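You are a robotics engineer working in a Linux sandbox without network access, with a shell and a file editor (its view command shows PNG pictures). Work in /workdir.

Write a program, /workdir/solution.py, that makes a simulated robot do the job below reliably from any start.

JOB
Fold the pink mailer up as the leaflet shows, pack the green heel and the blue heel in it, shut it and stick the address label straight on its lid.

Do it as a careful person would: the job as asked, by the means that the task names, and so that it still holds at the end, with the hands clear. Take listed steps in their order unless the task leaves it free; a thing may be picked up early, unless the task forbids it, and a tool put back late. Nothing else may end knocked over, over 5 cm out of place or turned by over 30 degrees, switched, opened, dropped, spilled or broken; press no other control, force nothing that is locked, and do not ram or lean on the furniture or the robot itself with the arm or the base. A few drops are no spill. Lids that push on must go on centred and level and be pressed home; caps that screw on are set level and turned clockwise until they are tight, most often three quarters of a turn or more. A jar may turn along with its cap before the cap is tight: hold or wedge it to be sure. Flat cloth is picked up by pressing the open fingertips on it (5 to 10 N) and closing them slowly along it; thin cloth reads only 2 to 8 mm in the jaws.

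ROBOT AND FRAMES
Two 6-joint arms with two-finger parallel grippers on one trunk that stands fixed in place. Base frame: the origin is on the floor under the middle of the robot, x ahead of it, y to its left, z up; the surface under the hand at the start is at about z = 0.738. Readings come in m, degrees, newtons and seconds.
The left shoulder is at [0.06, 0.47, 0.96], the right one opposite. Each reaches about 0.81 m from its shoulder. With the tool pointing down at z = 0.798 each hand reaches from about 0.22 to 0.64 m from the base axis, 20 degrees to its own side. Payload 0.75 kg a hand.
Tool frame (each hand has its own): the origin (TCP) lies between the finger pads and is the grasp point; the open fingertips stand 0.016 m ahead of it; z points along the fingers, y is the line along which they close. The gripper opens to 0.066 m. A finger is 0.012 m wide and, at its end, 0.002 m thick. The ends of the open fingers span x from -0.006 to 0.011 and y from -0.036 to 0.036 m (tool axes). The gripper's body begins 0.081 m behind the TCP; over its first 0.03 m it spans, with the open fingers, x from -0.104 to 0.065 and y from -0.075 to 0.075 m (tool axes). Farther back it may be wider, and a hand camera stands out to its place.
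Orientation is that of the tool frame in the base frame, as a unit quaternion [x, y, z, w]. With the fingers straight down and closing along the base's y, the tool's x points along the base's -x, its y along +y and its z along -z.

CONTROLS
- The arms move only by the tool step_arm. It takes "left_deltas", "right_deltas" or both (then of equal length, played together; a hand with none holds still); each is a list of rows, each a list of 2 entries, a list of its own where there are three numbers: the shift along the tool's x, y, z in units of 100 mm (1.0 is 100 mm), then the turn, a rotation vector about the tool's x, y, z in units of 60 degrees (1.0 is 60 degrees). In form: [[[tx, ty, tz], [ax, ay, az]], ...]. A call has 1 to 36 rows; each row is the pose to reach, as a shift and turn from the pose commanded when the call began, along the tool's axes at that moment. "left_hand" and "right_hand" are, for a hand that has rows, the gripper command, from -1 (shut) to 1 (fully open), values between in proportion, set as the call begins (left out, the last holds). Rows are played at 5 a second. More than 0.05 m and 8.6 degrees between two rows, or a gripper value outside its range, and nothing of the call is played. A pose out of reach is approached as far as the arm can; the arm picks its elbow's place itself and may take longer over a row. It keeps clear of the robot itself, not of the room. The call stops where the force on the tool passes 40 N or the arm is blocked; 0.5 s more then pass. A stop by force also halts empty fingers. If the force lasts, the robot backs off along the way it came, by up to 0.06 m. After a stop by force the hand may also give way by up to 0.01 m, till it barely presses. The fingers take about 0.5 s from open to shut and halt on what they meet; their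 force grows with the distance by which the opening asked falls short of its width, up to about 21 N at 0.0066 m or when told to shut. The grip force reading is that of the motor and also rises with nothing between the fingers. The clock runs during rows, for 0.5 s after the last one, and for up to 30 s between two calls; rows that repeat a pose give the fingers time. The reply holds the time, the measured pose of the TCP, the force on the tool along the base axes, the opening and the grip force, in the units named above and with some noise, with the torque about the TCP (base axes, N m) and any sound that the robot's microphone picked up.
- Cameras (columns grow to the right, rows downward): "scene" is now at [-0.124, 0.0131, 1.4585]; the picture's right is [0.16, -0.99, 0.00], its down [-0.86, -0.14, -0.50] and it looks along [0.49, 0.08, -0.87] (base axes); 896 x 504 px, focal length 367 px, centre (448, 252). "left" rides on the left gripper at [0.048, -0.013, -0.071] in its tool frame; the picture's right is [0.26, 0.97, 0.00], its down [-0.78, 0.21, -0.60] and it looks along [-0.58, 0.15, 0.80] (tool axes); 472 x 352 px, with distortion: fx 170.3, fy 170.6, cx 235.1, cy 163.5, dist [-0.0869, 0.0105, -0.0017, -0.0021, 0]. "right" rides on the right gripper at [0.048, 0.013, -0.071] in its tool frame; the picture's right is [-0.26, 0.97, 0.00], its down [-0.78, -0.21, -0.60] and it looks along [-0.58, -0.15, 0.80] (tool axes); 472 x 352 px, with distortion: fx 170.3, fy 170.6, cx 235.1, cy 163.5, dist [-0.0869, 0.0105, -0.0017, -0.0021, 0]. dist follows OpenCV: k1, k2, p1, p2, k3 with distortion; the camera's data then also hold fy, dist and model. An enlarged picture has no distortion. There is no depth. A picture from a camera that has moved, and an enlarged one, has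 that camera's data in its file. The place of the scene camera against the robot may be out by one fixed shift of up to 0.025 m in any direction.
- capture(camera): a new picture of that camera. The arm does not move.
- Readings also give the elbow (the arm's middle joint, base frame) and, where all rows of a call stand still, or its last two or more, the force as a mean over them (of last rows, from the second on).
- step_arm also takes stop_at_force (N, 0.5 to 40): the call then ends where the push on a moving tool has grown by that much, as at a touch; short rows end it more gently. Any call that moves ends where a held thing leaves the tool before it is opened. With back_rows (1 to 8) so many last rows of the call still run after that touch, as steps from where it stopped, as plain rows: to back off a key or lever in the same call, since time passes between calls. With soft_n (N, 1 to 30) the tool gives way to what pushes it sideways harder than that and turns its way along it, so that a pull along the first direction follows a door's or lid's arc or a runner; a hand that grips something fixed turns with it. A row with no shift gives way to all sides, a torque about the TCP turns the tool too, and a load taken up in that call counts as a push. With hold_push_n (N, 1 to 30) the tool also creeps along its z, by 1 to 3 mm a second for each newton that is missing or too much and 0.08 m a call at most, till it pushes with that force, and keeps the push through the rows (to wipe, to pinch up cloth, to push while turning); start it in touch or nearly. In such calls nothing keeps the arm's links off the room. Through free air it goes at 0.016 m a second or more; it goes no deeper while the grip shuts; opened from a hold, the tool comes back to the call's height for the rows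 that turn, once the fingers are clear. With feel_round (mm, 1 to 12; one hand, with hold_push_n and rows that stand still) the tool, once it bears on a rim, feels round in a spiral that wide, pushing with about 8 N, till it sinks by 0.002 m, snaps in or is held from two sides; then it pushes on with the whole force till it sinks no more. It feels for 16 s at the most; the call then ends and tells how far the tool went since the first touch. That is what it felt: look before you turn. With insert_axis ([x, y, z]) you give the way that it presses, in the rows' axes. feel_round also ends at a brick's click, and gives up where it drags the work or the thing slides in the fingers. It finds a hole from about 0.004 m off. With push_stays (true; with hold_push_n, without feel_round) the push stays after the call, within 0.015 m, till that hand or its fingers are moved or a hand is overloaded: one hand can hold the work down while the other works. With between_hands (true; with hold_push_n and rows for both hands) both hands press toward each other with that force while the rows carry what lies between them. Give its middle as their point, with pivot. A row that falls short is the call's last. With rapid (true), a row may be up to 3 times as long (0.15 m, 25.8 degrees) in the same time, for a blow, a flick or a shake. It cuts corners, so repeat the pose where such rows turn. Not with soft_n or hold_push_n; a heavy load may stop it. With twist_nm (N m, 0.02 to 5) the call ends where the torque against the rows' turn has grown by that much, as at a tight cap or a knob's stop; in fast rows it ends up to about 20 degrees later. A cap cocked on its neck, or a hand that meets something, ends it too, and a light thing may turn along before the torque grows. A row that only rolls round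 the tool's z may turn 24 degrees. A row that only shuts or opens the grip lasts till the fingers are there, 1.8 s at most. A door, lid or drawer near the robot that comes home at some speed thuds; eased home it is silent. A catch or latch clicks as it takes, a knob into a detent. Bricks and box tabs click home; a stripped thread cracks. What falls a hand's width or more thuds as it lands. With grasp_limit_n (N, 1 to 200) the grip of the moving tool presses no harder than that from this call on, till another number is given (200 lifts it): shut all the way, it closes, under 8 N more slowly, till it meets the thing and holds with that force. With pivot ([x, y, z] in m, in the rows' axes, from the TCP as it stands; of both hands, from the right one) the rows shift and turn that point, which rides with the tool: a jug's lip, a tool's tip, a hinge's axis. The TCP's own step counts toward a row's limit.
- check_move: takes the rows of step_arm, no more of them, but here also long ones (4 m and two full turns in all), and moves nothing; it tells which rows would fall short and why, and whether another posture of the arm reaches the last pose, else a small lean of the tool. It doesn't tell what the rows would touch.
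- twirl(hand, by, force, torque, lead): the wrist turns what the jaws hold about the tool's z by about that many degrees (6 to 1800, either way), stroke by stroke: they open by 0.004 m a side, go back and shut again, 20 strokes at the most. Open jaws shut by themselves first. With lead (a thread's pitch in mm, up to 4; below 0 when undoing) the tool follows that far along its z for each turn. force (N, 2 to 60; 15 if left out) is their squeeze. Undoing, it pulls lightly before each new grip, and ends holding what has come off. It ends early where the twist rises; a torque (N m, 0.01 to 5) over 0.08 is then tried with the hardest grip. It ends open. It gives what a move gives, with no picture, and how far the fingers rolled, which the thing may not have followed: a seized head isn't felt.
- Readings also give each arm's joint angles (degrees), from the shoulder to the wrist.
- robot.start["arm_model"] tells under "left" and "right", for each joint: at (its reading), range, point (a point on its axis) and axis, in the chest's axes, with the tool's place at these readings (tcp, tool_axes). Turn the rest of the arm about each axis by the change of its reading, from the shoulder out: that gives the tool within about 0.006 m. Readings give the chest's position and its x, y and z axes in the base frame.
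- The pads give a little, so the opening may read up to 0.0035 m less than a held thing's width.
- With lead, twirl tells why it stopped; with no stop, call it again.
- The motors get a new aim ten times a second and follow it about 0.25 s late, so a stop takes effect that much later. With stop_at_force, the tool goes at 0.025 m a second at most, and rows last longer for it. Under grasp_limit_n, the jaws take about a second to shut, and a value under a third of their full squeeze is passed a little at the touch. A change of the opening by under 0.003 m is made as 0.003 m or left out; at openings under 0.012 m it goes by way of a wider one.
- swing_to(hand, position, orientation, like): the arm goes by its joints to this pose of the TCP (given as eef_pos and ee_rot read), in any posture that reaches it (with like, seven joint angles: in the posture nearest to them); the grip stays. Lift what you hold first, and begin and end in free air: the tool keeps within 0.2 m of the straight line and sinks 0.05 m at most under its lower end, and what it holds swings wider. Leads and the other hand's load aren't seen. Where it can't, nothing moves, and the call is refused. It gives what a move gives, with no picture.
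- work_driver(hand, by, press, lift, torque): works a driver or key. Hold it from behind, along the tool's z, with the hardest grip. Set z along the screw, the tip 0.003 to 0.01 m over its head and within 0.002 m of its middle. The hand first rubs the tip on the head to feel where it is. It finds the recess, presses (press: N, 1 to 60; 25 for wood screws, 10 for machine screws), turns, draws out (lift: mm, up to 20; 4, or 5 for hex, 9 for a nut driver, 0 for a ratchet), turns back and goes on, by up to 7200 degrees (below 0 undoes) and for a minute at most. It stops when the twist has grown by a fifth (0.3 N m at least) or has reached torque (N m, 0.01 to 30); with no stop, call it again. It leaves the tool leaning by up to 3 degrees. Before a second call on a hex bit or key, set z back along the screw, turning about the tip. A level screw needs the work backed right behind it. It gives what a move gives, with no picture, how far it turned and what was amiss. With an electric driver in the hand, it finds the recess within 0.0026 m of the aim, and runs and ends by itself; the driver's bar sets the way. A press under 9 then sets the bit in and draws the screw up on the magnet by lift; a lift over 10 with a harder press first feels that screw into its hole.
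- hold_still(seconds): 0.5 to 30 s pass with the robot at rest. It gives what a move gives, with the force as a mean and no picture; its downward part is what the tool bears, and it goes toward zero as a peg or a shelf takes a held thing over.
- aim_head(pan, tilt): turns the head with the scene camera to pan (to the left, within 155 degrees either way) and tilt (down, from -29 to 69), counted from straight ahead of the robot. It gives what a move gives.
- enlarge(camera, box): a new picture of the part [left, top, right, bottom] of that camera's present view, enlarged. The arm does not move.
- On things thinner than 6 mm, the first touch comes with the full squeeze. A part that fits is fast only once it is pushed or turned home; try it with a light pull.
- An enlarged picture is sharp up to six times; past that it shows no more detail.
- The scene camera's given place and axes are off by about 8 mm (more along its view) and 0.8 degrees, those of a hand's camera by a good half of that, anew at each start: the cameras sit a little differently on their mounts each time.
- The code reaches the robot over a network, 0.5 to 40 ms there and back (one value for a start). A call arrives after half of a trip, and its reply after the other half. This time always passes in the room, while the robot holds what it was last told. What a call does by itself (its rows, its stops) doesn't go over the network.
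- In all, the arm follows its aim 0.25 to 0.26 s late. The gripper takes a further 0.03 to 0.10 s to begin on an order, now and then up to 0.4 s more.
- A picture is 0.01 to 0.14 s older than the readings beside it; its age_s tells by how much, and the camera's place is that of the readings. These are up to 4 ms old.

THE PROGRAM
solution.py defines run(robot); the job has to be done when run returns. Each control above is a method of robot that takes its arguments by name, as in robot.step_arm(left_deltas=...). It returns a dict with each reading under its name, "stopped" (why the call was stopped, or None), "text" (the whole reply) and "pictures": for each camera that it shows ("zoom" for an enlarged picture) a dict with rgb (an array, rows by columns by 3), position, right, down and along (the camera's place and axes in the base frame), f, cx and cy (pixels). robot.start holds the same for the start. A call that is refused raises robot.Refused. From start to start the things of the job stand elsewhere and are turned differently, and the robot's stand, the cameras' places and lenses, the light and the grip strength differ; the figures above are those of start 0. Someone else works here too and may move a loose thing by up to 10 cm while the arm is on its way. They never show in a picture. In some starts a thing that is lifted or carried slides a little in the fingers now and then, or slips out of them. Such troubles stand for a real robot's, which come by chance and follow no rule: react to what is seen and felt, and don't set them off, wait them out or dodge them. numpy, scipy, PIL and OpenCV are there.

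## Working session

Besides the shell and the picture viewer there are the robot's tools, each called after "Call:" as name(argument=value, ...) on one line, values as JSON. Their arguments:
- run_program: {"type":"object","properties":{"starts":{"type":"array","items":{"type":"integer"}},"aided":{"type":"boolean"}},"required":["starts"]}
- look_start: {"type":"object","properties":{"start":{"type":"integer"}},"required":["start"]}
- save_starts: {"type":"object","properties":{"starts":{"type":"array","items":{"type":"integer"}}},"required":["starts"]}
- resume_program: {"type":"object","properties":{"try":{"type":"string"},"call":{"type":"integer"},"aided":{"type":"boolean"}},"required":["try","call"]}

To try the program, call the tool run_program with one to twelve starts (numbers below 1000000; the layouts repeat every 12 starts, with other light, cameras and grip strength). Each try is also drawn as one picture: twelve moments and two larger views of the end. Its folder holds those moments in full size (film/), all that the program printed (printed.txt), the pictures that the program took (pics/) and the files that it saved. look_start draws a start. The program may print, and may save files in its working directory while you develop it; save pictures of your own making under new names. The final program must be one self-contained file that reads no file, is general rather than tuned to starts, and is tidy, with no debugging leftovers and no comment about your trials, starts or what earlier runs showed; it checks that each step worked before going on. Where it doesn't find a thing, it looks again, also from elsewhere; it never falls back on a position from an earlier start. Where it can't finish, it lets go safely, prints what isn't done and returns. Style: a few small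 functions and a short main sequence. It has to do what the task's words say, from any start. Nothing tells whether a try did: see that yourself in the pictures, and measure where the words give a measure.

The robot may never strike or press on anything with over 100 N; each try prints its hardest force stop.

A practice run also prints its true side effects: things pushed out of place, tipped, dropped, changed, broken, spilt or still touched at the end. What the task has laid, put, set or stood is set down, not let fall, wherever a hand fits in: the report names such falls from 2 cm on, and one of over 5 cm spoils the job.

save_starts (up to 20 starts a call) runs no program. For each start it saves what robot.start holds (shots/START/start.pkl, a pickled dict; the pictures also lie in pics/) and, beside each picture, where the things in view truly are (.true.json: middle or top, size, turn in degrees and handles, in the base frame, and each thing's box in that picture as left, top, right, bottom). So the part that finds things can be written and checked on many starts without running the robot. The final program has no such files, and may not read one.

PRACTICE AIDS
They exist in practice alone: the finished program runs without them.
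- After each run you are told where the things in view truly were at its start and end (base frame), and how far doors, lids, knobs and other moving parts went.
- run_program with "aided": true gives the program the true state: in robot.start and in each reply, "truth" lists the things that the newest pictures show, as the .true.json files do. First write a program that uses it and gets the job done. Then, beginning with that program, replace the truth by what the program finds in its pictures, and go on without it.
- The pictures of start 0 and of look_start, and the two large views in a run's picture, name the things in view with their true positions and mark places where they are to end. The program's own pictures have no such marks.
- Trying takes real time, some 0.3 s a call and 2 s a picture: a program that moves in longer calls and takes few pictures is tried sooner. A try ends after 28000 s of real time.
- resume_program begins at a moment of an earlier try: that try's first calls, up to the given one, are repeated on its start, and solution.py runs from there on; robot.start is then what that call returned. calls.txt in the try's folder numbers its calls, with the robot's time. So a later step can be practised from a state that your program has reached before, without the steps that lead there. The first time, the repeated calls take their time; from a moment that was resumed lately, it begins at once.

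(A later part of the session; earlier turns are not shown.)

Call:
run_program(starts=[48,49,50,51,52,53,54,55,56,57,58,59], aided=true)

```text
start 48: the program ran to its end; ended at 483 s after 283 calls; force stops 0; side effects: none; picture: runs/104_start48/film.png
truly, at the start (base frame, m): pink mailer middle [0.304, 0.075, 0.739], turned -66.0 degrees; green heel middle [0.401, 0.393, 0.747], turned 170.0 degrees; pink mailer inside top [0.308, 0.076, 0.741], turned -66.0 degrees; blue heel middle [0.52, 0.429, 0.747], turned -83.0 degrees; address label middle [0.539, -0.195, 0.813], turned -77.0 degrees; pink mailer left lid wing middle [0.418, 0.233, 0.739], turned to 0.0 degrees (shut 90.0, open 0.0); pink mailer right front ear middle [0.272, -0.058, 0.739], turned to -0.0 degrees (shut 90.0, open 0.0); pink mailer right outer wall middle [0.352, -0.034, 0.739], turned to -0.0 degrees (shut 90.0, open 0.0); pink mailer front wall middle [0.227, 0.041, 0.739], turned to 0.0 degrees (shut 90.0, open 0.0); pink mailer right wall top middle [0.366, -0.065, 0.739], turned to 0.0 degrees (shut 90.0, open 0.0); pink mailer left back ear middle [0.336, 0.208, 0.739], turned to 0.0 degrees (shut 90.0, open 0.0); pink mailer right inner wall middle [0.38, -0.096, 0.739], turned to 0.0 degrees (shut 90.0, open 0.0); pink mailer right back ear middle [0.424, 0.009, 0.739], turned to 0.0 degrees (shut 90.0, open 0.0); pink mailer back wall middle [0.382, 0.109, 0.739], turned to -0.0 degrees (shut 90.0, open 0.0); pink mailer lid middle [0.458, 0.142, 0.739], turned to -0.0 degrees (shut 90.0, open 0.0); pink mailer tuck flap middle [0.53, 0.174, 0.739], turned to -0.0 degrees (shut 90.0, open 0.0)
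truly, at the end (base frame, m): pink mailer middle [0.362, 0.17, 0.739], turned -91.0 degrees; green heel middle [0.361, 0.501, 0.747], turned -179.0 degrees; pink mailer inside top [0.366, 0.17, 0.741], turned -91.0 degrees; blue heel middle [0.52, 0.429, 0.747], turned -83.0 degrees; address label middle [0.539, -0.195, 0.813], turned -77.0 degrees; pink mailer right lid wing middle [0.4, 0.069, 0.852], turned to 1.0 degrees (shut 90.0, open 0.0); pink mailer left lid wing middle [0.405, 0.268, 0.852], turned to 0.1 degrees (shut 90.0, open 0.0); pink mailer right inner wall middle [0.357, -0.016, 0.739], turned to 0.4 degrees (shut 90.0, open 0.0); pink mailer right wall top middle [0.358, 0.017, 0.739], turned to -0.0 degrees (shut 90.0, open 0.0); pink mailer right back ear middle [0.425, 0.064, 0.77], turned to -38.2 degrees (shut 90.0, open 0.0); pink mailer right outer wall middle [0.359, 0.051, 0.739], turned to -0.1 degrees (shut 90.0, open 0.0); pink mailer right front ear middle [0.278, 0.063, 0.749], turned to 1.3 degrees (shut 90.0, open 0.0); pink mailer tuck flap middle [0.392, 0.169, 0.93], turned to 3.8 degrees (shut 90.0, open 0.0); pink mailer left back ear middle [0.43, 0.272, 0.77], turned to -38.1 degrees (shut 90.0, open 0.0); pink mailer lid middle [0.403, 0.169, 0.852], turned to -0.0 degrees (shut 90.0, open 0.0); pink mailer left inner wall middle [0.366, 0.356, 0.74], turned to 0.0 degrees (shut 90.0, open 0.0)
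truly, parts that move: pink mailer left lid wing turns from 90 (shut) to 0 (open) degrees: 0 at the start, 0 to 0.1 on the way, 0.1 at the end; pink mailer right front ear turns from 90 (shut) to 0 (open) degrees: -0 at the start, -0 to 1.8 on the way, 1.3 at the end; pink mailer right outer wall turns from 90 (shut) to 0 (open) degrees: -0 at the start, -0.7 to 2.4 on the way, -0.1 at the end; pink mailer front wall turns from 90 (shut) to 0 (open) degrees: 0 at the start, 0 to 18.7 on the way, 18.5 at the end; pink mailer right wall top turns from 90 (shut) to 0 (open) degrees: 0 at the start, -0.4 to 0.8 on the way, -0 at the end; pink mailer left back ear turns from 90 (shut) to 0 (open) degrees: 0 at the start, -73.2 to 0 on the way, -38.1 at the end; pink mailer right inner wall turns from 90 (shut) to 0 (open) degrees: 0 at the start, 0 to 0.5 on the way, 0.4 at the end; pink mailer right back ear turns from 90 (shut) to 0 (open) degrees: 0 at the start, -73.2 to 1 on the way, -38.2 at the end

start 49: the program ran to its end; ended at 528 s after 310 calls; force stops 0; side effects: none; picture: runs/104_start49/film.png
truly, at the start (base frame, m): pink mailer middle [0.28, 0.078, 0.738], turned -79.0 degrees; green heel middle [0.448, 0.291, 0.746], turned 17.0 degrees; pink mailer inside top [0.284, 0.079, 0.739], turned -79.0 degrees; blue heel middle [0.368, 0.299, 0.746], turned -74.0 degrees; address label middle [0.425, -0.22, 0.812], turned -77.0 degrees; pink mailer right wall top middle [0.309, -0.072, 0.738], turned to 0.0 degrees (shut 90.0, open 0.0); pink mailer right outer wall middle [0.302, -0.039, 0.738], turned to -0.0 degrees (shut 90.0, open 0.0); pink mailer right back ear middle [0.382, -0.013, 0.738], turned to 0.0 degrees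 (shut 90.0, open 0.0); pink mailer right inner wall middle [0.315, -0.105, 0.738], turned to 0.0 degrees (shut 90.0, open 0.0); pink mailer right lid wing middle [0.464, 0.012, 0.738], turned to 0.0 degrees (shut 90.0, open 0.0); pink mailer right front ear middle [0.219, -0.044, 0.738], turned to -0.0 degrees (shut 90.0, open 0.0); pink mailer back wall middle [0.363, 0.094, 0.738], turned to -0.0 degrees (shut 90.0, open 0.0); label feeder middle [0.472, -0.209, 0.774], turned -77.0 degrees; pink mailer lid middle [0.445, 0.109, 0.738], turned to -0.0 degrees (shut 90.0, open 0.0); pink mailer front wall middle [0.197, 0.063, 0.738], turned to 0.0 degrees (shut 90.0, open 0.0); pink mailer left inner wall middle [0.245, 0.261, 0.738], turned to 0.0 degrees (shut 90.0, open 0.0)
truly, at the end (base frame, m): pink mailer middle [0.359, 0.163, 0.738], turned -88.0 degrees; green heel middle [0.354, 0.494, 0.746], turned -179.0 degrees; pink mailer inside top [0.363, 0.163, 0.74], turned -88.0 degrees; blue heel middle [0.454, 0.493, 0.746], turned 0.0 degrees; address label middle [0.425, -0.22, 0.812], turned -77.0 degrees; pink mailer right lid wing middle [0.402, 0.065, 0.851], turned to 0.1 degrees (shut 90.0, open 0.0); pink mailer left lid wing middle [0.396, 0.264, 0.851], turned to 0.1 degrees (shut 90.0, open 0.0); pink mailer right inner wall middle [0.364, -0.023, 0.738], turned to 0.3 degrees (shut 90.0, open 0.0); pink mailer right wall top middle [0.363, 0.01, 0.738], turned to -0.1 degrees (shut 90.0, open 0.0); pink mailer right back ear middle [0.427, 0.062, 0.769], turned to -39.5 degrees (shut 90.0, open 0.0); pink mailer right outer wall middle [0.363, 0.044, 0.738], turned to -0.2 degrees (shut 90.0, open 0.0); pink mailer right front ear middle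 [0.281, 0.052, 0.748], turned to 0.7 degrees (shut 90.0, open 0.0); pink mailer tuck flap middle [0.387, 0.164, 0.929], turned to 3.4 degrees (shut 90.0, open 0.0); pink mailer left back ear middle [0.422, 0.268, 0.769], turned to -39.5 degrees (shut 90.0, open 0.0); pink mailer lid middle [0.399, 0.164, 0.851], turned to 0.1 degrees (shut 90.0, open 0.0); pink mailer left inner wall middle [0.354, 0.349, 0.738], turned to 0.1 degrees (shut 90.0, open 0.0)
truly, parts that move: pink mailer right wall top turns from 90 (shut) to 0 (open) degrees: 0 at the start, -0.4 to 2.6 on the way, -0.1 at the end; pink mailer right outer wall turns from 90 (shut) to 0 (open) degrees: -0 at the start, -3.4 to 2.4 on the way, -0.2 at the end; pink mailer right back ear turns from 90 (shut) to 0 (open) degrees: 0 at the start, -76.1 to 0.3 on the way, -39.5 at the end; pink mailer right inner wall turns from 90 (shut) to 0 (open) degrees: 0 at the start, 0 to 0.5 on the way, 0.3 at the end; pink mailer right lid wing turns from 90 (shut) to 0 (open) degrees: 0 at the start, 0 to 0.1 on the way, 0.1 at the end; pink mailer right front ear turns from 90 (shut) to 0 (open) degrees: -0 at the start, -0 to 0.8 on the way, 0.7 at the end; pink mailer back wall turns from 90 (shut) to 0 (open) degrees: -0 at the start, -0 to 162 on the way, 97.4 at the end; pink mailer lid turns from 90 (shut) to 0 (open) degrees: -0 at the start, -0 to 6.5 on the way, 0.1 at the end

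start 50: the program ran to its end; ended at 484 s after 279 calls; force stops 0; side effects: none; picture: runs/104_start50/film.png
truly, at the start (base frame, m): pink mailer middle [0.23, 0.229, 0.745], turned -90.0 degrees; green heel middle [0.47, 0.399, 0.753], turned 98.0 degrees; pink mailer inside top [0.234, 0.229, 0.746], turned -90.0 degrees; blue heel middle [0.392, 0.496, 0.753], turned 48.0 degrees; address label middle [0.418, -0.128, 0.819], turned -87.0 degrees; pink mailer right inner wall middle [0.229, 0.043, 0.745], turned to 0.0 degrees (shut 90.0, open 0.0); pink mailer right wall top middle [0.229, 0.076, 0.745], turned to 0.0 degrees (shut 90.0, open 0.0); pink mailer right back ear middle [0.313, 0.119, 0.745], turned to 0.0 degrees (shut 90.0, open 0.0); pink mailer right outer wall middle [0.23, 0.11, 0.745], turned to -0.0 degrees (shut 90.0, open 0.0); pink mailer right lid wing middle [0.398, 0.128, 0.745], turned to 0.0 degrees (shut 90.0, open 0.0); pink mailer right front ear middle [0.147, 0.12, 0.745], turned to -0.0 degrees (shut 90.0, open 0.0); pink mailer back wall middle [0.315, 0.228, 0.745], turned to -0.0 degrees (shut 90.0, open 0.0); pink mailer lid middle [0.398, 0.228, 0.745], turned to -0.0 degrees (shut 90.0, open 0.0); label feeder middle [0.466, -0.126, 0.781], turned -87.0 degrees; pink mailer front wall middle [0.146, 0.229, 0.745], turned to -0.0 degrees (shut 90.0, open 0.0); pink mailer left lid wing middle [0.399, 0.327, 0.745], turned to 0.0 degrees (shut 90.0, open 0.0)
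truly, at the end (base frame, m): pink mailer middle [0.363, 0.162, 0.748], turned -90.0 degrees; green heel middle [0.502, 0.413, 0.753], turned 2.0 degrees; pink mailer inside top [0.367, 0.162, 0.749], turned -90.0 degrees; blue heel middle [0.392, 0.496, 0.753], turned 48.0 degrees; address label middle [0.418, -0.129, 0.819], turned -87.0 degrees; pink mailer right lid wing middle [0.407, 0.065, 0.863], turned to 0.1 degrees (shut 90.0, open 0.0); pink mailer left lid wing middle [0.407, 0.264, 0.859], turned to 0.1 degrees (shut 90.0, open 0.0); pink mailer right inner wall middle [0.362, -0.024, 0.746], turned to 0.2 degrees (shut 90.0, open 0.0); pink mailer right wall top middle [0.362, 0.009, 0.745], turned to 4.9 degrees (shut 90.0, open 0.0); pink mailer right back ear middle [0.427, 0.058, 0.78], turned to -34.2 degrees (shut 90.0, open 0.0); label feeder middle [0.466, -0.126, 0.781], turned -87.0 degrees; pink mailer right outer wall middle [0.362, 0.043, 0.747], turned to -5.6 degrees (shut 90.0, open 0.0); pink mailer right front ear middle [0.282, 0.054, 0.762], turned to 0.7 degrees (shut 90.0, open 0.0); pink mailer tuck flap middle [0.399, 0.166, 0.939], turned to 3.1 degrees (shut 90.0, open 0.0); pink mailer left back ear middle [0.428, 0.267, 0.775], turned to -34.2 degrees (shut 90.0, open 0.0); pink mailer lid middle [0.407, 0.164, 0.861], turned to 0.1 degrees (shut 90.0, open 0.0)
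truly, parts that move: pink mailer right inner wall turns from 90 (shut) to 0 (open) degrees: 0 at the start, -1.3 to 1.1 on the way, 0.2 at the end; pink mailer right wall top turns from 90 (shut) to 0 (open) degrees: 0 at the start, -0.2 to 27.5 on the way, 4.9 at the end; pink mailer right back ear turns from 90 (shut) to 0 (open) degrees: 0 at the start, -71.1 to 0.1 on the way, -34.2 at the end; pink mailer right outer wall turns from 90 (shut) to 0 (open) degrees: -0 at the start, -30 to 1.1 on the way, -5.6 at the end; pink mailer right lid wing turns from 90 (shut) to 0 (open) degrees: 0 at the start, 0 to 0.1 on the way, 0.1 at the end; pink mailer right front ear turns from 90 (shut) to 0 (open) degrees: -0 at the start, -3 to 0.7 on the way, 0.7 at the end; pink mailer back wall turns from 90 (shut) to 0 (open) degrees: -0 at the start, -0 to 160.8 on the way, 94.8 at the end; pink mailer lid turns from 90 (shut) to 0 (open) degrees: -0 at the start, -0 to 8.1 on the way, 0.1 at the end

start 51: the program ran to its end; ended at 554 s after 315 calls; force stops 0; side effects: none; picture: runs/104_start51/film.png
truly, at the start (base frame, m): pink mailer middle [0.337, 0.037, 0.745], turned -104.0 degrees; green heel middle [0.36, 0.385, 0.753], turned -7.0 degrees; pink mailer inside top [0.341, 0.036, 0.747], turned -104.0 degrees; blue heel middle [0.531, 0.244, 0.753], turned 15.0 degrees; address label middle [0.428, -0.192, 0.819], turned -121.0 degrees; pink mailer left inner wall middle [0.383, 0.218, 0.745], turned to 0.0 degrees (shut 90.0, open 0.0); pink mailer left wall top middle [0.375, 0.185, 0.745], turned to 0.0 degrees (shut 90.0, open 0.0); pink mailer left outer wall middle [0.367, 0.153, 0.745], turned to -0.0 degrees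 (shut 90.0, open 0.0); pink mailer left front ear middle [0.284, 0.163, 0.745], turned to -0.0 degrees (shut 90.0, open 0.0); pink mailer left back ear middle [0.445, 0.122, 0.745], turned to 0.0 degrees (shut 90.0, open 0.0); pink mailer right outer wall middle [0.308, -0.078, 0.745], turned to -0.0 degrees (shut 90.0, open 0.0); pink mailer right wall top middle [0.3, -0.111, 0.745], turned to 0.0 degrees (shut 90.0, open 0.0); pink mailer right front ear middle [0.23, -0.048, 0.745], turned to -0.0 degrees (shut 90.0, open 0.0); pink mailer right inner wall middle [0.292, -0.143, 0.745], turned to 0.0 degrees (shut 90.0, open 0.0); pink mailer right back ear middle [0.391, -0.089, 0.745], turned to 0.0 degrees (shut 90.0, open 0.0); pink mailer front wall middle [0.256, 0.058, 0.745], turned to 0.0 degrees (shut 90.0, open 0.0)
truly, at the end (base frame, m): pink mailer middle [0.355, 0.174, 0.745], turned -88.0 degrees; green heel middle [0.351, 0.502, 0.753], turned 1.0 degrees; pink mailer inside top [0.359, 0.174, 0.747], turned -88.0 degrees; blue heel middle [0.454, 0.502, 0.753], turned -179.0 degrees; address label middle [0.428, -0.192, 0.819], turned -121.0 degrees; pink mailer right lid wing middle [0.399, 0.077, 0.858], turned to 0.1 degrees (shut 90.0, open 0.0); pink mailer left lid wing middle [0.39, 0.275, 0.858], turned to 0.1 degrees (shut 90.0, open 0.0); pink mailer right inner wall middle [0.363, -0.012, 0.745], turned to 0.3 degrees (shut 90.0, open 0.0); pink mailer right wall top middle [0.362, 0.021, 0.745], turned to -0.1 degrees (shut 90.0, open 0.0); pink mailer right back ear middle [0.425, 0.074, 0.776], turned to -39.4 degrees (shut 90.0, open 0.0); pink mailer right outer wall middle [0.36, 0.055, 0.745], turned to -0.2 degrees (shut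 90.0, open 0.0); pink mailer right front ear middle [0.279, 0.062, 0.757], turned to 0.3 degrees (shut 90.0, open 0.0); pink mailer tuck flap middle [0.383, 0.176, 0.936], turned to 3.0 degrees (shut 90.0, open 0.0); pink mailer left back ear middle [0.416, 0.28, 0.776], turned to -39.4 degrees (shut 90.0, open 0.0); pink mailer lid middle [0.395, 0.176, 0.858], turned to 0.2 degrees (shut 90.0, open 0.0); pink mailer left inner wall middle [0.347, 0.36, 0.745], turned to -0.0 degrees (shut 90.0, open 0.0)
truly, parts that move: pink mailer left inner wall turns from 90 (shut) to 0 (open) degrees: 0 at the start, 0 to 0 on the way, -0 at the end; pink mailer left wall top turns from 90 (shut) to 0 (open) degrees: 0 at the start, 0 to 0 on the way, 0 at the end; pink mailer left outer wall turns from 90 (shut) to 0 (open) degrees: -0 at the start, -0 to 0.3 on the way, 0 at the end; pink mailer left front ear turns from 90 (shut) to 0 (open) degrees: -0 at the start, -0 to 0.3 on the way, 0.3 at the end; pink mailer left back ear turns from 90 (shut) to 0 (open) degrees: 0 at the start, -76.4 to 0.1 on the way, -39.4 at the end; pink mailer right outer wall turns from 90 (shut) to 0 (open) degrees: -0 at the start, -8.9 to 2.5 on the way, -0.2 at the end; pink mailer right wall top turns from 90 (shut) to 0 (open) degrees: 0 at the start, -0.4 to 8.1 on the way, -0.1 at the end; pink mailer right front ear turns from 90 (shut) to 0 (open) degrees: -0 at the start, -0 to 0.4 on the way, 0.3 at the end

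start 52: the program ran to its end; ended at 509 s after 302 calls; force stops 0; side effects: none; picture: runs/104_start52/film.png
truly, at the start (base frame, m): pink mailer middle [0.317, 0.14, 0.74], turned -85.0 degrees; green heel middle [0.278, 0.424, 0.748], turned -126.0 degrees; pink mailer inside top [0.321, 0.14, 0.741], turned -85.0 degrees; blue heel middle [0.441, 0.366, 0.748], turned -170.0 degrees; address label middle [0.427, -0.138, 0.814], turned -90.0 degrees; pink mailer right front ear middle [0.244, 0.025, 0.74], turned to -0.0 degrees (shut 90.0, open 0.0); pink mailer right outer wall middle [0.328, 0.021, 0.74], turned to -0.0 degrees (shut 90.0, open 0.0); pink mailer right wall top middle [0.331, -0.012, 0.74], turned to 0.0 degrees (shut 90.0, open 0.0); pink mailer right inner wall middle [0.333, -0.045, 0.74], turned to 0.0 degrees (shut 90.0, open 0.0); pink mailer front wall middle [0.234, 0.133, 0.74], turned to 0.0 degrees (shut 90.0, open 0.0); pink mailer right back ear middle [0.41, 0.039, 0.74], turned to 0.0 degrees (shut 90.0, open 0.0); pink mailer back wall middle [0.402, 0.147, 0.74], turned to -0.0 degrees (shut 90.0, open 0.0); pink mailer right lid wing middle [0.493, 0.055, 0.74], turned to 0.0 degrees (shut 90.0, open 0.0); pink mailer left front ear middle [0.225, 0.241, 0.74], turned to -0.0 degrees (shut 90.0, open 0.0); label feeder middle [0.475, -0.138, 0.776], turned -90.0 degrees; pink mailer left outer wall middle [0.307, 0.259, 0.74], turned to -0.0 degrees (shut 90.0, open 0.0)
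truly, at the end (base frame, m): pink mailer middle [0.364, 0.165, 0.74], turned -91.0 degrees; green heel middle [0.361, 0.494, 0.748], turned 0.0 degrees; pink mailer inside top [0.368, 0.165, 0.741], turned -91.0 degrees; blue heel middle [0.464, 0.493, 0.748], turned 179.0 degrees; address label middle [0.427, -0.138, 0.814], turned -90.0 degrees; pink mailer right lid wing middle [0.402, 0.065, 0.853], turned to 0.1 degrees (shut 90.0, open 0.0); pink mailer left lid wing middle [0.407, 0.264, 0.853], turned to 0.1 degrees (shut 90.0, open 0.0); pink mailer right inner wall middle [0.36, -0.021, 0.74], turned to 0.3 degrees (shut 90.0, open 0.0); pink mailer right wall top middle [0.361, 0.012, 0.74], turned to -0.0 degrees (shut 90.0, open 0.0); pink mailer right back ear middle [0.427, 0.06, 0.771], turned to -38.6 degrees (shut 90.0, open 0.0); pink mailer right outer wall middle [0.361, 0.046, 0.74], turned to -0.2 degrees (shut 90.0, open 0.0); label feeder middle [0.475, -0.138, 0.776], turned -90.0 degrees; pink mailer right front ear middle [0.281, 0.058, 0.752], turned to 0.9 degrees (shut 90.0, open 0.0); pink mailer tuck flap middle [0.393, 0.165, 0.931], turned to 6.1 degrees (shut 90.0, open 0.0); pink mailer left back ear middle [0.432, 0.267, 0.771], turned to -38.5 degrees (shut 90.0, open 0.0); pink mailer lid middle [0.405, 0.164, 0.853], turned to 0.1 degrees (shut 90.0, open 0.0)
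truly, parts that move: pink mailer right front ear turns from 90 (shut) to 0 (open) degrees: -0 at the start, -0 to 1 on the way, 0.9 at the end; pink mailer right outer wall turns from 90 (shut) to 0 (open) degrees: -0 at the start, -2.5 to 2.5 on the way, -0.2 at the end; pink mailer right wall top turns from 90 (shut) to 0 (open) degrees: 0 at the start, -0.4 to 3.8 on the way, -0 at the end; pink mailer right inner wall turns from 90 (shut) to 0 (open) degrees: 0 at the start, 0 to 0.6 on the way, 0.3 at the end; pink mailer front wall turns from 90 (shut) to 0 (open) degrees: 0 at the start, 0 to 23.8 on the way, 23.1 at the end; pink mailer right back ear turns from 90 (shut) to 0 (open) degrees: 0 at the start, -74.5 to 0.5 on the way, -38.6 at the end; pink mailer back wall turns from 90 (shut) to 0 (open) degrees: -0 at the start, -0 to 161.7 on the way, 96.9 at the end; pink mailer right lid wing turns from 90 (shut) to 0 (open) degrees: 0 at the start, 0 to 0.1 on the way, 0.1 at the end

start 53: the program ran to its end; ended at 507 s after 304 calls; force stops 0; side effects: none; picture: runs/104_start53/film.png
truly, at the start (base frame, m): pink mailer middle [0.318, 0.194, 0.74], turned -78.0 degrees; green heel middle [0.323, 0.469, 0.748], turned -149.0 degrees; pink mailer inside top [0.322, 0.195, 0.741], turned -78.0 degrees; blue heel middle [0.469, 0.424, 0.748], turned -29.0 degrees; address label middle [0.445, -0.222, 0.814], turned -82.0 degrees; pink mailer right front ear middle [0.259, 0.07, 0.74], turned to -0.0 degrees (shut 90.0, open 0.0); pink mailer right wall top middle [0.349, 0.044, 0.74], turned to 0.0 degrees (shut 90.0, open 0.0); pink mailer right outer wall middle [0.343, 0.077, 0.74], turned to -0.0 degrees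 (shut 90.0, open 0.0); pink mailer right inner wall middle [0.356, 0.012, 0.74], turned to 0.0 degrees (shut 90.0, open 0.0); pink mailer front wall middle [0.236, 0.176, 0.74], turned to 0.0 degrees (shut 90.0, open 0.0); pink mailer right back ear middle [0.422, 0.104, 0.74], turned to 0.0 degrees (shut 90.0, open 0.0); pink mailer left inner wall middle [0.28, 0.376, 0.74], turned to 0.0 degrees (shut 90.0, open 0.0); pink mailer left wall top middle [0.287, 0.343, 0.74], turned to 0.0 degrees (shut 90.0, open 0.0); pink mailer left back ear middle [0.377, 0.317, 0.74], turned to 0.0 degrees (shut 90.0, open 0.0); pink mailer left outer wall middle [0.294, 0.31, 0.74], turned to -0.0 degrees (shut 90.0, open 0.0); pink mailer left lid wing middle [0.462, 0.325, 0.74], turned to 0.0 degrees (shut 90.0, open 0.0)
truly, at the end (base frame, m): pink mailer middle [0.361, 0.175, 0.74], turned -89.0 degrees; green heel middle [0.355, 0.501, 0.748], turned 1.0 degrees; pink mailer inside top [0.365, 0.175, 0.741], turned -89.0 degrees; blue heel middle [0.458, 0.5, 0.748], turned 2.0 degrees; address label middle [0.445, -0.222, 0.814], turned -82.0 degrees; pink mailer right lid wing middle [0.404, 0.077, 0.853], turned to 0.1 degrees (shut 90.0, open 0.0); pink mailer left lid wing middle [0.4, 0.276, 0.853], turned to 0.1 degrees (shut 90.0, open 0.0); pink mailer right inner wall middle [0.365, -0.011, 0.74], turned to 0.3 degrees (shut 90.0, open 0.0); pink mailer right wall top middle [0.365, 0.023, 0.74], turned to -0.1 degrees (shut 90.0, open 0.0); pink mailer right back ear middle [0.429, 0.073, 0.771], turned to -38.2 degrees (shut 90.0, open 0.0); pink mailer right outer wall middle [0.364, 0.056, 0.74], turned to -0.1 degrees (shut 90.0, open 0.0); pink mailer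 right front ear middle [0.283, 0.065, 0.751], turned to 1.1 degrees (shut 90.0, open 0.0); pink mailer tuck flap middle [0.39, 0.176, 0.931], turned to 4.8 degrees (shut 90.0, open 0.0); pink mailer left back ear middle [0.424, 0.28, 0.77], turned to -38.2 degrees (shut 90.0, open 0.0); pink mailer lid middle [0.402, 0.176, 0.853], turned to 0.2 degrees (shut 90.0, open 0.0); pink mailer left inner wall middle [0.357, 0.361, 0.74], turned to 0.0 degrees (shut 90.0, open 0.0)
truly, parts that move: pink mailer right front ear turns from 90 (shut) to 0 (open) degrees: -0 at the start, -0 to 1.2 on the way, 1.1 at the end; pink mailer right wall top turns from 90 (shut) to 0 (open) degrees: 0 at the start, -0.4 to 2 on the way, -0.1 at the end; pink mailer right outer wall turns from 90 (shut) to 0 (open) degrees: -0 at the start, -1.3 to 2.4 on the way, -0.1 at the end; pink mailer right inner wall turns from 90 (shut) to 0 (open) degrees: 0 at the start, 0 to 0.5 on the way, 0.3 at the end; pink mailer front wall turns from 90 (shut) to 0 (open) degrees: 0 at the start, 0 to 21.7 on the way, 21.4 at the end; pink mailer right back ear turns from 90 (shut) to 0 (open) degrees: 0 at the start, -76.5 to 0.1 on the way, -38.2 at the end; pink mailer left inner wall turns from 90 (shut) to 0 (open) degrees: 0 at the start, 0 to 0.1 on the way, 0 at the end; pink mailer left wall top turns from 90 (shut) to 0 (open) degrees: 0 at the start, 0 to 0 on the way, -0 at the end

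start 54: the program ran to its end; ended at 543 s after 314 calls; force stops 1, the hardest at 48 N; side effects: none; picture: runs/104_start54/film.png
truly, at the start (base frame, m): pink mailer middle [0.338, 0.098, 0.74], turned -59.0 degrees; green heel middle [0.276, 0.383, 0.748], turned 11.0 degrees; pink mailer inside top [0.342, 0.1, 0.741], turned -59.0 degrees; blue heel middle [0.436, 0.388, 0.748], turned 112.0 degrees; address label middle [0.458, -0.162, 0.814], turned -107.0 degrees; pink mailer front wall middle [0.266, 0.055, 0.74], turned to 0.0 degrees (shut 90.0, open 0.0); pink mailer right front ear middle [0.323, -0.038, 0.74], turned to -0.0 degrees (shut 90.0, open 0.0); pink mailer right outer wall middle [0.4, -0.004, 0.74], turned to -0.0 degrees (shut 90.0, open 0.0); pink mailer right wall top middle [0.417, -0.033, 0.74], turned to 0.0 degrees (shut 90.0, open 0.0); pink mailer left front ear middle [0.211, 0.148, 0.74], turned to -0.0 degrees (shut 90.0, open 0.0); pink mailer right inner wall middle [0.434, -0.061, 0.74], turned to 0.0 degrees (shut 90.0, open 0.0); pink mailer back wall middle [0.411, 0.142, 0.74], turned to -0.0 degrees (shut 90.0, open 0.0); pink mailer left outer wall middle [0.277, 0.2, 0.74], turned to -0.0 degrees (shut 90.0, open 0.0); pink mailer right back ear middle [0.465, 0.048, 0.74], turned to 0.0 degrees (shut 90.0, open 0.0); pink mailer left wall top middle [0.259, 0.229, 0.74], turned to 0.0 degrees (shut 90.0, open 0.0); pink mailer left lid wing middle [0.43, 0.27, 0.74], turned to 0.0 degrees (shut 90.0, open 0.0)
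truly, at the end (base frame, m): pink mailer middle [0.365, 0.164, 0.74], turned -89.0 degrees; green heel middle [0.363, 0.498, 0.748], turned 179.0 degrees; pink mailer inside top [0.369, 0.164, 0.741], turned -89.0 degrees; blue heel middle [0.459, 0.498, 0.748], turned -178.0 degrees; address label middle [0.458, -0.162, 0.814], turned -107.0 degrees; pink mailer right lid wing middle [0.406, 0.066, 0.853], turned to 0.1 degrees (shut 90.0, open 0.0); pink mailer left lid wing middle [0.402, 0.264, 0.853], turned to 0.1 degrees (shut 90.0, open 0.0); pink mailer right inner wall middle [0.368, -0.022, 0.74], turned to 0.4 degrees (shut 90.0, open 0.0); pink mailer right wall top middle [0.367, 0.011, 0.74], turned to -0.0 degrees (shut 90.0, open 0.0); pink mailer right back ear middle [0.432, 0.062, 0.771], turned to -39.4 degrees (shut 90.0, open 0.0); pink mailer right outer wall middle [0.367, 0.045, 0.74], turned to -0.1 degrees (shut 90.0, open 0.0); pink mailer right front ear middle [0.286, 0.054, 0.751], turned to 1.1 degrees (shut 90.0, open 0.0); pink mailer tuck flap middle [0.392, 0.165, 0.931], turned to 4.3 degrees (shut 90.0, open 0.0); pink mailer left back ear middle [0.428, 0.269, 0.771], turned to -39.4 degrees (shut 90.0, open 0.0); pink mailer lid middle [0.404, 0.165, 0.853], turned to 0.0 degrees (shut 90.0, open 0.0); label feeder middle [0.504, -0.176, 0.776], turned -107.0 degrees
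truly, parts that move: pink mailer front wall turns from 90 (shut) to 0 (open) degrees: 0 at the start, 0 to 21 on the way, 21 at the end; pink mailer right front ear turns from 90 (shut) to 0 (open) degrees: -0 at the start, -0 to 1.4 on the way, 1.1 at the end; pink mailer right outer wall turns from 90 (shut) to 0 (open) degrees: -0 at the start, -0.6 to 2.4 on the way, -0.1 at the end; pink mailer right wall top turns from 90 (shut) to 0 (open) degrees: 0 at the start, -0.5 to 1.7 on the way, -0 at the end; pink mailer left front ear turns from 90 (shut) to 0 (open) degrees: -0 at the start, -0 to 0.3 on the way, 0.3 at the end; pink mailer right inner wall turns from 90 (shut) to 0 (open) degrees: 0 at the start, 0 to 0.6 on the way, 0.4 at the end; pink mailer back wall turns from 90 (shut) to 0 (open) degrees: -0 at the start, -0 to 162.1 on the way, 97.3 at the end; pink mailer left outer wall turns from 90 (shut) to 0 (open) degrees: -0 at the start, -0 to 0.7 on the way, 0.2 at the end

start 55: the program ran to its end; ended at 545 s after 308 calls; force stops 0; side effects: none; picture: runs/104_start55/film.png
truly, at the start (base frame, m): pink mailer middle [0.235, 0.12, 0.735], turned -78.0 degrees; green heel middle [0.437, 0.334, 0.743], turned 168.0 degrees; pink mailer inside top [0.239, 0.121, 0.737], turned -78.0 degrees; blue heel middle [0.333, 0.338, 0.743], turned -107.0 degrees; address label middle [0.353, -0.206, 0.809], turned -87.0 degrees; pink mailer right back ear middle [0.34, 0.032, 0.735], turned to 0.0 degrees (shut 90.0, open 0.0); pink mailer right lid wing middle [0.42, 0.059, 0.735], turned to 0.0 degrees (shut 90.0, open 0.0); pink mailer right outer wall middle [0.261, 0.004, 0.735], turned to -0.0 degrees (shut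 90.0, open 0.0); pink mailer right wall top middle [0.268, -0.029, 0.735], turned to 0.0 degrees (shut 90.0, open 0.0); pink mailer right inner wall middle [0.275, -0.061, 0.735], turned to 0.0 degrees (shut 90.0, open 0.0); pink mailer back wall middle [0.318, 0.138, 0.735], turned to -0.0 degrees (shut 90.0, open 0.0); pink mailer lid middle [0.399, 0.156, 0.735], turned to -0.0 degrees (shut 90.0, open 0.0); label feeder middle [0.401, -0.203, 0.771], turned -87.0 degrees; pink mailer tuck flap middle [0.476, 0.173, 0.735], turned to -0.0 degrees (shut 90.0, open 0.0); pink mailer left back ear middle [0.293, 0.244, 0.735], turned to 0.0 degrees (shut 90.0, open 0.0); pink mailer left lid wing middle [0.378, 0.253, 0.735], turned to 0.0 degrees (shut 90.0, open 0.0)
truly, at the end (base frame, m): pink mailer middle [0.359, 0.171, 0.735], turned -88.0 degrees; green heel middle [0.352, 0.508, 0.743], turned -178.0 degrees; pink mailer inside top [0.363, 0.171, 0.737], turned -88.0 degrees; blue heel middle [0.448, 0.508, 0.743], turned 2.0 degrees; address label middle [0.353, -0.206, 0.809], turned -87.0 degrees; pink mailer right lid wing middle [0.403, 0.073, 0.848], turned to 0.5 degrees (shut 90.0, open 0.0); pink mailer left lid wing middle [0.395, 0.272, 0.848], turned to 0.1 degrees (shut 90.0, open 0.0); pink mailer right inner wall middle [0.367, -0.015, 0.735], turned to 0.4 degrees (shut 90.0, open 0.0); pink mailer right wall top middle [0.365, 0.018, 0.735], turned to -0.2 degrees (shut 90.0, open 0.0); pink mailer right back ear middle [0.429, 0.07, 0.766], turned to -39.5 degrees (shut 90.0, open 0.0); pink mailer right outer wall middle [0.364, 0.052, 0.735], turned to -0.2 degrees (shut 90.0, open 0.0); pink mailer right front ear middle [0.282,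 0.059, 0.745], turned to 1.2 degrees (shut 90.0, open 0.0); label feeder middle [0.401, -0.203, 0.771], turned -87.0 degrees; pink mailer tuck flap middle [0.387, 0.172, 0.926], turned to 4.0 degrees (shut 90.0, open 0.0); pink mailer left back ear middle [0.42, 0.276, 0.766], turned to -39.4 degrees (shut 90.0, open 0.0); pink mailer lid middle [0.399, 0.172, 0.848], turned to 0.0 degrees (shut 90.0, open 0.0)
truly, parts that move: pink mailer right back ear turns from 90 (shut) to 0 (open) degrees: 0 at the start, -77 to 0.9 on the way, -39.5 at the end; pink mailer right lid wing turns from 90 (shut) to 0 (open) degrees: 0 at the start, 0 to 0.6 on the way, 0.5 at the end; pink mailer right outer wall turns from 90 (shut) to 0 (open) degrees: -0 at the start, -0.6 to 2.4 on the way, -0.2 at the end; pink mailer right wall top turns from 90 (shut) to 0 (open) degrees: 0 at the start, -0.4 to 0.9 on the way, -0.2 at the end; pink mailer right inner wall turns from 90 (shut) to 0 (open) degrees: 0 at the start, 0 to 0.6 on the way, 0.4 at the end; pink mailer back wall turns from 90 (shut) to 0 (open) degrees: -0 at the start, -0 to 162.3 on the way, 97.2 at the end; pink mailer lid turns from 90 (shut) to 0 (open) degrees: -0 at the start, -0 to 6.6 on the way, 0 at the end; pink mailer tuck flap turns from 90 (shut) to 0 (open) degrees: -0 at the start, -16.7 to 76.2 on the way, 4 at the end

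start 56: the program ran to its end; ended at 422 s after 255 calls; force stops 0; side effects: none; picture: runs/104_start56/film.png
truly, at the start (base frame, m): pink mailer middle [0.306, 0.218, 0.738], turned -85.0 degrees; green heel middle [0.341, 0.497, 0.746], turned -90.0 degrees; pink mailer inside top [0.31, 0.218, 0.739], turned -85.0 degrees; blue heel middle [0.249, 0.503, 0.746], turned -23.0 degrees; address label middle [0.41, -0.137, 0.812], turned -108.0 degrees; pink mailer right inner wall middle [0.323, 0.033, 0.738], turned to 0.0 degrees (shut 90.0, open 0.0); pink mailer right wall top middle [0.32, 0.066, 0.738], turned to 0.0 degrees (shut 90.0, open 0.0); pink mailer right outer wall middle [0.317, 0.099, 0.738], turned to -0.0 degrees (shut 90.0, open 0.0); pink mailer right front ear middle [0.233, 0.102, 0.738], turned to -0.0 degrees (shut 90.0, open 0.0); pink mailer right back ear middle [0.399, 0.117, 0.738], turned to 0.0 degrees (shut 90.0, open 0.0); pink mailer front wall middle [0.222, 0.21, 0.738], turned to 0.0 degrees (shut 90.0, open 0.0); pink mailer back wall middle [0.39, 0.226, 0.738], turned to -0.0 degrees (shut 90.0, open 0.0); pink mailer right lid wing middle [0.482, 0.135, 0.738], turned to 0.0 degrees (shut 90.0, open 0.0); label feeder middle [0.455, -0.152, 0.774], turned -108.0 degrees; pink mailer lid middle [0.473, 0.233, 0.738], turned to -0.0 degrees (shut 90.0, open 0.0); pink mailer left wall top middle [0.292, 0.37, 0.738], turned to 0.0 degrees (shut 90.0, open 0.0)
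truly, at the end (base frame, m): pink mailer middle [0.362, 0.171, 0.738], turned -87.0 degrees; green heel middle [0.341, 0.497, 0.746], turned -90.0 degrees; pink mailer inside top [0.366, 0.171, 0.739], turned -87.0 degrees; blue heel middle [0.249, 0.503, 0.746], turned -23.0 degrees; address label middle [0.409, -0.137, 0.812], turned -108.0 degrees; pink mailer right lid wing middle [0.408, 0.074, 0.851], turned to 0.1 degrees (shut 90.0, open 0.0); pink mailer left lid wing middle [0.396, 0.272, 0.851], turned to 0.1 degrees (shut 90.0, open 0.0); pink mailer right inner wall middle [0.373, -0.015, 0.738], turned to 0.3 degrees (shut 90.0, open 0.0); pink mailer right wall top middle [0.371, 0.018, 0.738], turned to -0.1 degrees (shut 90.0, open 0.0); pink mailer right back ear middle [0.433, 0.071, 0.769], turned to -38.9 degrees (shut 90.0, open 0.0); pink mailer right outer wall middle [0.369, 0.052, 0.738], turned to -0.2 degrees (shut 90.0, open 0.0); label feeder middle [0.455, -0.152, 0.774], turned -108.0 degrees; pink mailer right front ear middle [0.287, 0.057, 0.748], turned to 0.9 degrees (shut 90.0, open 0.0); pink mailer tuck flap middle [0.39, 0.173, 0.929], turned to 6.0 degrees (shut 90.0, open 0.0); pink mailer left back ear middle [0.421, 0.278, 0.768], turned to -38.8 degrees (shut 90.0, open 0.0); pink mailer lid middle [0.402, 0.173, 0.85], turned to 0.1 degrees (shut 90.0, open 0.0)
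truly, parts that move: pink mailer right inner wall turns from 90 (shut) to 0 (open) degrees: 0 at the start, 0 to 0.4 on the way, 0.3 at the end; pink mailer right wall top turns from 90 (shut) to 0 (open) degrees: 0 at the start, -0.4 to 1.8 on the way, -0.1 at the end; pink mailer right outer wall turns from 90 (shut) to 0 (open) degrees: -0 at the start, -1 to 2.4 on the way, -0.2 at the end; pink mailer right front ear turns from 90 (shut) to 0 (open) degrees: -0 at the start, -0 to 0.9 on the way, 0.9 at the end; pink mailer right back ear turns from 90 (shut) to 0 (open) degrees: 0 at the start, -76 to 0.6 on the way, -38.9 at the end; pink mailer front wall turns from 90 (shut) to 0 (open) degrees: 0 at the start, 0 to 20 on the way, 19.8 at the end; pink mailer back wall turns from 90 (shut) to 0 (open) degrees: -0 at the start, -0 to 162 on the way, 97 at the end; pink mailer right lid wing turns from 90 (shut) to 0 (open) degrees: 0 at the start, 0 to 0.1 on the way, 0.1 at the end

start 57: the program ran to its end; ended at 464 s after 272 calls; force stops 0; side effects: none; picture: runs/104_start57/film.png
truly, at the start (base frame, m): pink mailer middle [0.273, 0.095, 0.748], turned -54.0 degrees; green heel middle [0.329, 0.494, 0.756], turned 84.0 degrees; pink mailer inside top [0.276, 0.098, 0.749], turned -54.0 degrees; blue heel middle [0.386, 0.374, 0.756], turned 122.0 degrees; address label middle [0.488, -0.182, 0.822], turned -100.0 degrees; pink mailer right outer wall middle [0.343, -0.001, 0.748], turned to -0.0 degrees (shut 90.0, open 0.0); pink mailer right wall top middle [0.363, -0.028, 0.748], turned to 0.0 degrees (shut 90.0, open 0.0); pink mailer right back ear middle [0.404, 0.056, 0.748], turned to 0.0 degrees (shut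 90.0, open 0.0); pink mailer right inner wall middle [0.382, -0.055, 0.748], turned to 0.0 degrees (shut 90.0, open 0.0); pink mailer right front ear middle [0.27, -0.041, 0.748], turned to -0.0 degrees (shut 90.0, open 0.0); pink mailer back wall middle [0.342, 0.145, 0.748], turned to -0.0 degrees (shut 90.0, open 0.0); pink mailer right lid wing middle [0.467, 0.114, 0.748], turned to 0.0 degrees (shut 90.0, open 0.0); pink mailer front wall middle [0.205, 0.046, 0.748], turned to 0.0 degrees (shut 90.0, open 0.0); pink mailer left lid wing middle [0.35, 0.274, 0.748], turned to 0.0 degrees (shut 90.0, open 0.0); pink mailer lid middle [0.409, 0.194, 0.748], turned to -0.0 degrees (shut 90.0, open 0.0); pink mailer tuck flap middle [0.473, 0.24, 0.748], turned to -0.0 degrees (shut 90.0, open 0.0)
truly, at the end (base frame, m): pink mailer middle [0.36, 0.169, 0.748], turned -88.0 degrees; green heel middle [0.329, 0.494, 0.756], turned 84.0 degrees; pink mailer inside top [0.364, 0.169, 0.749], turned -88.0 degrees; blue heel middle [0.459, 0.501, 0.756], turned 180.0 degrees; address label middle [0.488, -0.182, 0.822], turned -100.0 degrees; pink mailer right lid wing middle [0.403, 0.071, 0.861], turned to 0.1 degrees (shut 90.0, open 0.0); pink mailer left lid wing middle [0.397, 0.27, 0.861], turned to 0.0 degrees (shut 90.0, open 0.0); pink mailer right inner wall middle [0.365, -0.017, 0.748], turned to 0.3 degrees (shut 90.0, open 0.0); pink mailer right wall top middle [0.364, 0.016, 0.748], turned to -0.2 degrees (shut 90.0, open 0.0); pink mailer right back ear middle [0.428, 0.068, 0.779], turned to -39.1 degrees (shut 90.0, open 0.0); pink mailer right outer wall middle [0.363, 0.05, 0.748], turned to -0.2 degrees (shut 90.0, open 0.0); pink mailer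 right front ear middle [0.281, 0.058, 0.758], turned to 0.6 degrees (shut 90.0, open 0.0); pink mailer tuck flap middle [0.387, 0.17, 0.938], turned to 7.1 degrees (shut 90.0, open 0.0); pink mailer left back ear middle [0.422, 0.274, 0.778], turned to -39.0 degrees (shut 90.0, open 0.0); pink mailer lid middle [0.4, 0.17, 0.861], turned to 0.1 degrees (shut 90.0, open 0.0); pink mailer left inner wall middle [0.354, 0.355, 0.748], turned to -0.0 degrees (shut 90.0, open 0.0)
truly, parts that move: pink mailer right outer wall turns from 90 (shut) to 0 (open) degrees: -0 at the start, -1.1 to 2.4 on the way, -0.2 at the end; pink mailer right wall top turns from 90 (shut) to 0 (open) degrees: 0 at the start, -0.4 to 1.4 on the way, -0.2 at the end; pink mailer right back ear turns from 90 (shut) to 0 (open) degrees: 0 at the start, -76.5 to 0.5 on the way, -39.1 at the end; pink mailer right inner wall turns from 90 (shut) to 0 (open) degrees: 0 at the start, 0 to 0.5 on the way, 0.3 at the end; pink mailer right front ear turns from 90 (shut) to 0 (open) degrees: -0 at the start, -0 to 0.6 on the way, 0.6 at the end; pink mailer back wall turns from 90 (shut) to 0 (open) degrees: -0 at the start, -0 to 162.2 on the way, 97.1 at the end; pink mailer right lid wing turns from 90 (shut) to 0 (open) degrees: 0 at the start, 0 to 0.1 on the way, 0.1 at the end; pink mailer front wall turns from 90 (shut) to 0 (open) degrees: 0 at the start, 0 to 20.5 on the way, 20.4 at the end

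start 58: the program ran to its end; ended at 457 s after 265 calls; force stops 0; side effects: none; picture: runs/104_start58/film.png
truly, at the start (base frame, m): pink mailer middle [0.302, 0.197, 0.744], turned -91.0 degrees; green heel middle [0.371, 0.496, 0.752], turned 30.0 degrees; pink mailer inside top [0.306, 0.197, 0.746], turned -91.0 degrees; blue heel middle [0.416, 0.33, 0.754], turned 69.0 degrees; address label middle [0.493, -0.153, 0.818], turned -60.0 degrees; pink mailer right inner wall middle [0.298, 0.011, 0.744], turned to 0.0 degrees (shut 90.0, open 0.0); pink mailer right wall top middle [0.299, 0.044, 0.744], turned to 0.0 degrees (shut 90.0, open 0.0); pink mailer right outer wall middle [0.299, 0.078, 0.744], turned to -0.0 degrees (shut 90.0, open 0.0); pink mailer right front ear middle [0.216, 0.09, 0.744], turned to -0.0 degrees (shut 90.0, open 0.0); pink mailer right back ear middle [0.383, 0.087, 0.744], turned to 0.0 degrees (shut 90.0, open 0.0); pink mailer front wall middle [0.217, 0.199, 0.744], turned to -0.0 degrees (shut 90.0, open 0.0); pink mailer right lid wing middle [0.468, 0.094, 0.744], turned to 0.0 degrees (shut 90.0, open 0.0); pink mailer back wall middle [0.386, 0.195, 0.744], turned to -0.0 degrees (shut 90.0, open 0.0); pink mailer left inner wall middle [0.305, 0.383, 0.744], turned to 0.0 degrees (shut 90.0, open 0.0); pink mailer left wall top middle [0.305, 0.35, 0.744], turned to -0.0 degrees (shut 90.0, open 0.0); pink mailer left back ear middle [0.387, 0.304, 0.744], turned to -0.0 degrees (shut 90.0, open 0.0)
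truly, at the end (base frame, m): pink mailer middle [0.362, 0.162, 0.744], turned -88.0 degrees; green heel middle [0.371, 0.496, 0.752], turned 30.0 degrees; pink mailer inside top [0.366, 0.162, 0.746], turned -88.0 degrees; blue heel middle [0.462, 0.496, 0.752], turned -178.0 degrees; address label middle [0.493, -0.153, 0.818], turned -60.0 degrees; pink mailer right lid wing middle [0.407, 0.064, 0.857], turned to 0.1 degrees (shut 90.0, open 0.0); pink mailer left lid wing middle [0.401, 0.262, 0.857], turned to 0.1 degrees (shut 90.0, open 0.0); pink mailer right inner wall middle [0.368, -0.024, 0.744], turned to 0.2 degrees (shut 90.0, open 0.0); pink mailer right wall top middle [0.367, 0.009, 0.744], turned to 0.1 degrees (shut 90.0, open 0.0); pink mailer right back ear middle [0.43, 0.06, 0.775], turned to -37.3 degrees (shut 90.0, open 0.0); pink mailer right outer wall middle [0.366, 0.043, 0.744], turned to -0.2 degrees (shut 90.0, open 0.0); pink mailer right front ear middle [0.284, 0.05, 0.753], turned to 1.1 degrees (shut 90.0, open 0.0); pink mailer tuck flap middle [0.394, 0.163, 0.936], turned to 3.5 degrees (shut 90.0, open 0.0); pink mailer left back ear middle [0.424, 0.267, 0.775], turned to -37.2 degrees (shut 90.0, open 0.0); pink mailer lid middle [0.404, 0.163, 0.857], turned to 0.0 degrees (shut 90.0, open 0.0); label feeder middle [0.535, -0.129, 0.78], turned -60.0 degrees
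truly, parts that move: pink mailer right inner wall turns from 90 (shut) to 0 (open) degrees: 0 at the start, 0 to 0.5 on the way, 0.2 at the end; pink mailer right wall top turns from 90 (shut) to 0 (open) degrees: 0 at the start, -0.4 to 0.8 on the way, 0.1 at the end; pink mailer right outer wall turns from 90 (shut) to 0 (open) degrees: -0 at the start, -0.7 to 2.4 on the way, -0.2 at the end; pink mailer right front ear turns from 90 (shut) to 0 (open) degrees: -0 at the start, -0 to 1.4 on the way, 1.1 at the end; pink mailer right back ear turns from 90 (shut) to 0 (open) degrees: 0 at the start, -74.2 to 0.2 on the way, -37.3 at the end; pink mailer front wall turns from 90 (shut) to 0 (open) degrees: -0 at the start, -0 to 17.3 on the way, 17.1 at the end; pink mailer right lid wing turns from 90 (shut) to 0 (open) degrees: 0 at the start, 0 to 0.1 on the way, 0.1 at the end; pink mailer back wall turns from 90 (shut) to 0 (open) degrees: -0 at the start, -0 to 161.7 on the way, 96.2 at the end

start 59: the program ran to its end; ended at 449 s after 263 calls; force stops 0; side effects: none; picture: runs/104_start59/film.png
truly, at the start (base frame, m): pink mailer middle [0.337, 0.186, 0.733], turned -118.0 degrees; green heel middle [0.36, 0.471, 0.741], turned 0.0 degrees; pink mailer inside top [0.34, 0.184, 0.735], turned -118.0 degrees; blue heel middle [0.436, 0.503, 0.741], turned 100.0 degrees; address label middle [0.438, -0.143, 0.807], turned -79.0 degrees; pink mailer right inner wall middle [0.249, 0.022, 0.733], turned to 0.0 degrees (shut 90.0, open 0.0); pink mailer right wall top middle [0.264, 0.052, 0.733], turned to 0.0 degrees (shut 90.0, open 0.0); pink mailer right outer wall middle [0.28, 0.081, 0.733], turned to -0.0 degrees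 (shut 90.0, open 0.0); pink mailer right back ear middle [0.358, 0.051, 0.733], turned to 0.0 degrees (shut 90.0, open 0.0); pink mailer right front ear middle [0.212, 0.13, 0.733], turned to -0.0 degrees (shut 90.0, open 0.0); pink mailer right lid wing middle [0.437, 0.019, 0.733], turned to 0.0 degrees (shut 90.0, open 0.0); pink mailer back wall middle [0.411, 0.146, 0.733], turned to -0.0 degrees (shut 90.0, open 0.0); label feeder middle [0.486, -0.134, 0.769], turned -79.0 degrees; pink mailer left front ear middle [0.315, 0.321, 0.733], turned to -0.0 degrees (shut 90.0, open 0.0); pink mailer front wall middle [0.262, 0.226, 0.733], turned to 0.0 degrees (shut 90.0, open 0.0); pink mailer lid middle [0.484, 0.107, 0.733], turned to -0.0 degrees (shut 90.0, open 0.0)
truly, at the end (base frame, m): pink mailer middle [0.362, 0.166, 0.733], turned -91.0 degrees; green heel middle [0.36, 0.471, 0.741], turned 0.0 degrees; pink mailer inside top [0.366, 0.166, 0.735], turned -91.0 degrees; blue heel middle [0.436, 0.503, 0.741], turned 100.0 degrees; address label middle [0.438, -0.143, 0.807], turned -79.0 degrees; pink mailer right lid wing middle [0.402, 0.067, 0.846], turned to 0.1 degrees (shut 90.0, open 0.0); pink mailer left lid wing middle [0.404, 0.265, 0.846], turned to 0.1 degrees (shut 90.0, open 0.0); pink mailer right inner wall middle [0.359, -0.02, 0.733], turned to 0.4 degrees (shut 90.0, open 0.0); pink mailer right wall top middle [0.36, 0.014, 0.733], turned to -0.1 degrees (shut 90.0, open 0.0); pink mailer right back ear middle [0.426, 0.062, 0.764], turned to -37.9 degrees (shut 90.0, open 0.0); pink mailer right outer wall middle [0.36, 0.047, 0.733], turned to -0.2 degrees (shut 90.0, open 0.0); label feeder middle [0.486, -0.134, 0.769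], turned -79.0 degrees; pink mailer right front ear middle [0.279, 0.059, 0.743], turned to 1.3 degrees (shut 90.0, open 0.0); pink mailer tuck flap middle [0.393, 0.166, 0.924], turned to 3.8 degrees (shut 90.0, open 0.0); pink mailer left back ear middle [0.428, 0.269, 0.764], turned to -37.8 degrees (shut 90.0, open 0.0); pink mailer lid middle [0.403, 0.166, 0.846], turned to 0.1 degrees (shut 90.0, open 0.0)
truly, parts that move: pink mailer right inner wall turns from 90 (shut) to 0 (open) degrees: 0 at the start, 0 to 0.5 on the way, 0.4 at the end; pink mailer right wall top turns from 90 (shut) to 0 (open) degrees: 0 at the start, -0.4 to 1.2 on the way, -0.1 at the end; pink mailer right outer wall turns from 90 (shut) to 0 (open) degrees: -0 at the start, -0.5 to 2.4 on the way, -0.2 at the end; pink mailer right back ear turns from 90 (shut) to 0 (open) degrees: 0 at the start, -74.6 to 0.3 on the way, -37.9 at the end; pink mailer right front ear turns from 90 (shut) to 0 (open) degrees: -0 at the start, -0 to 1.4 on the way, 1.3 at the end; pink mailer right lid wing turns from 90 (shut) to 0 (open) degrees: 0 at the start, 0 to 0.1 on the way, 0.1 at the end; pink mailer back wall turns from 90 (shut) to 0 (open) degrees: -0 at the start, -0 to 161.7 on the way, 96.4 at the end; pink mailer left front ear turns from 90 (shut) to 0 (open) degrees: -0 at the start, -0 to -0 on the way, 0 at the end
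```

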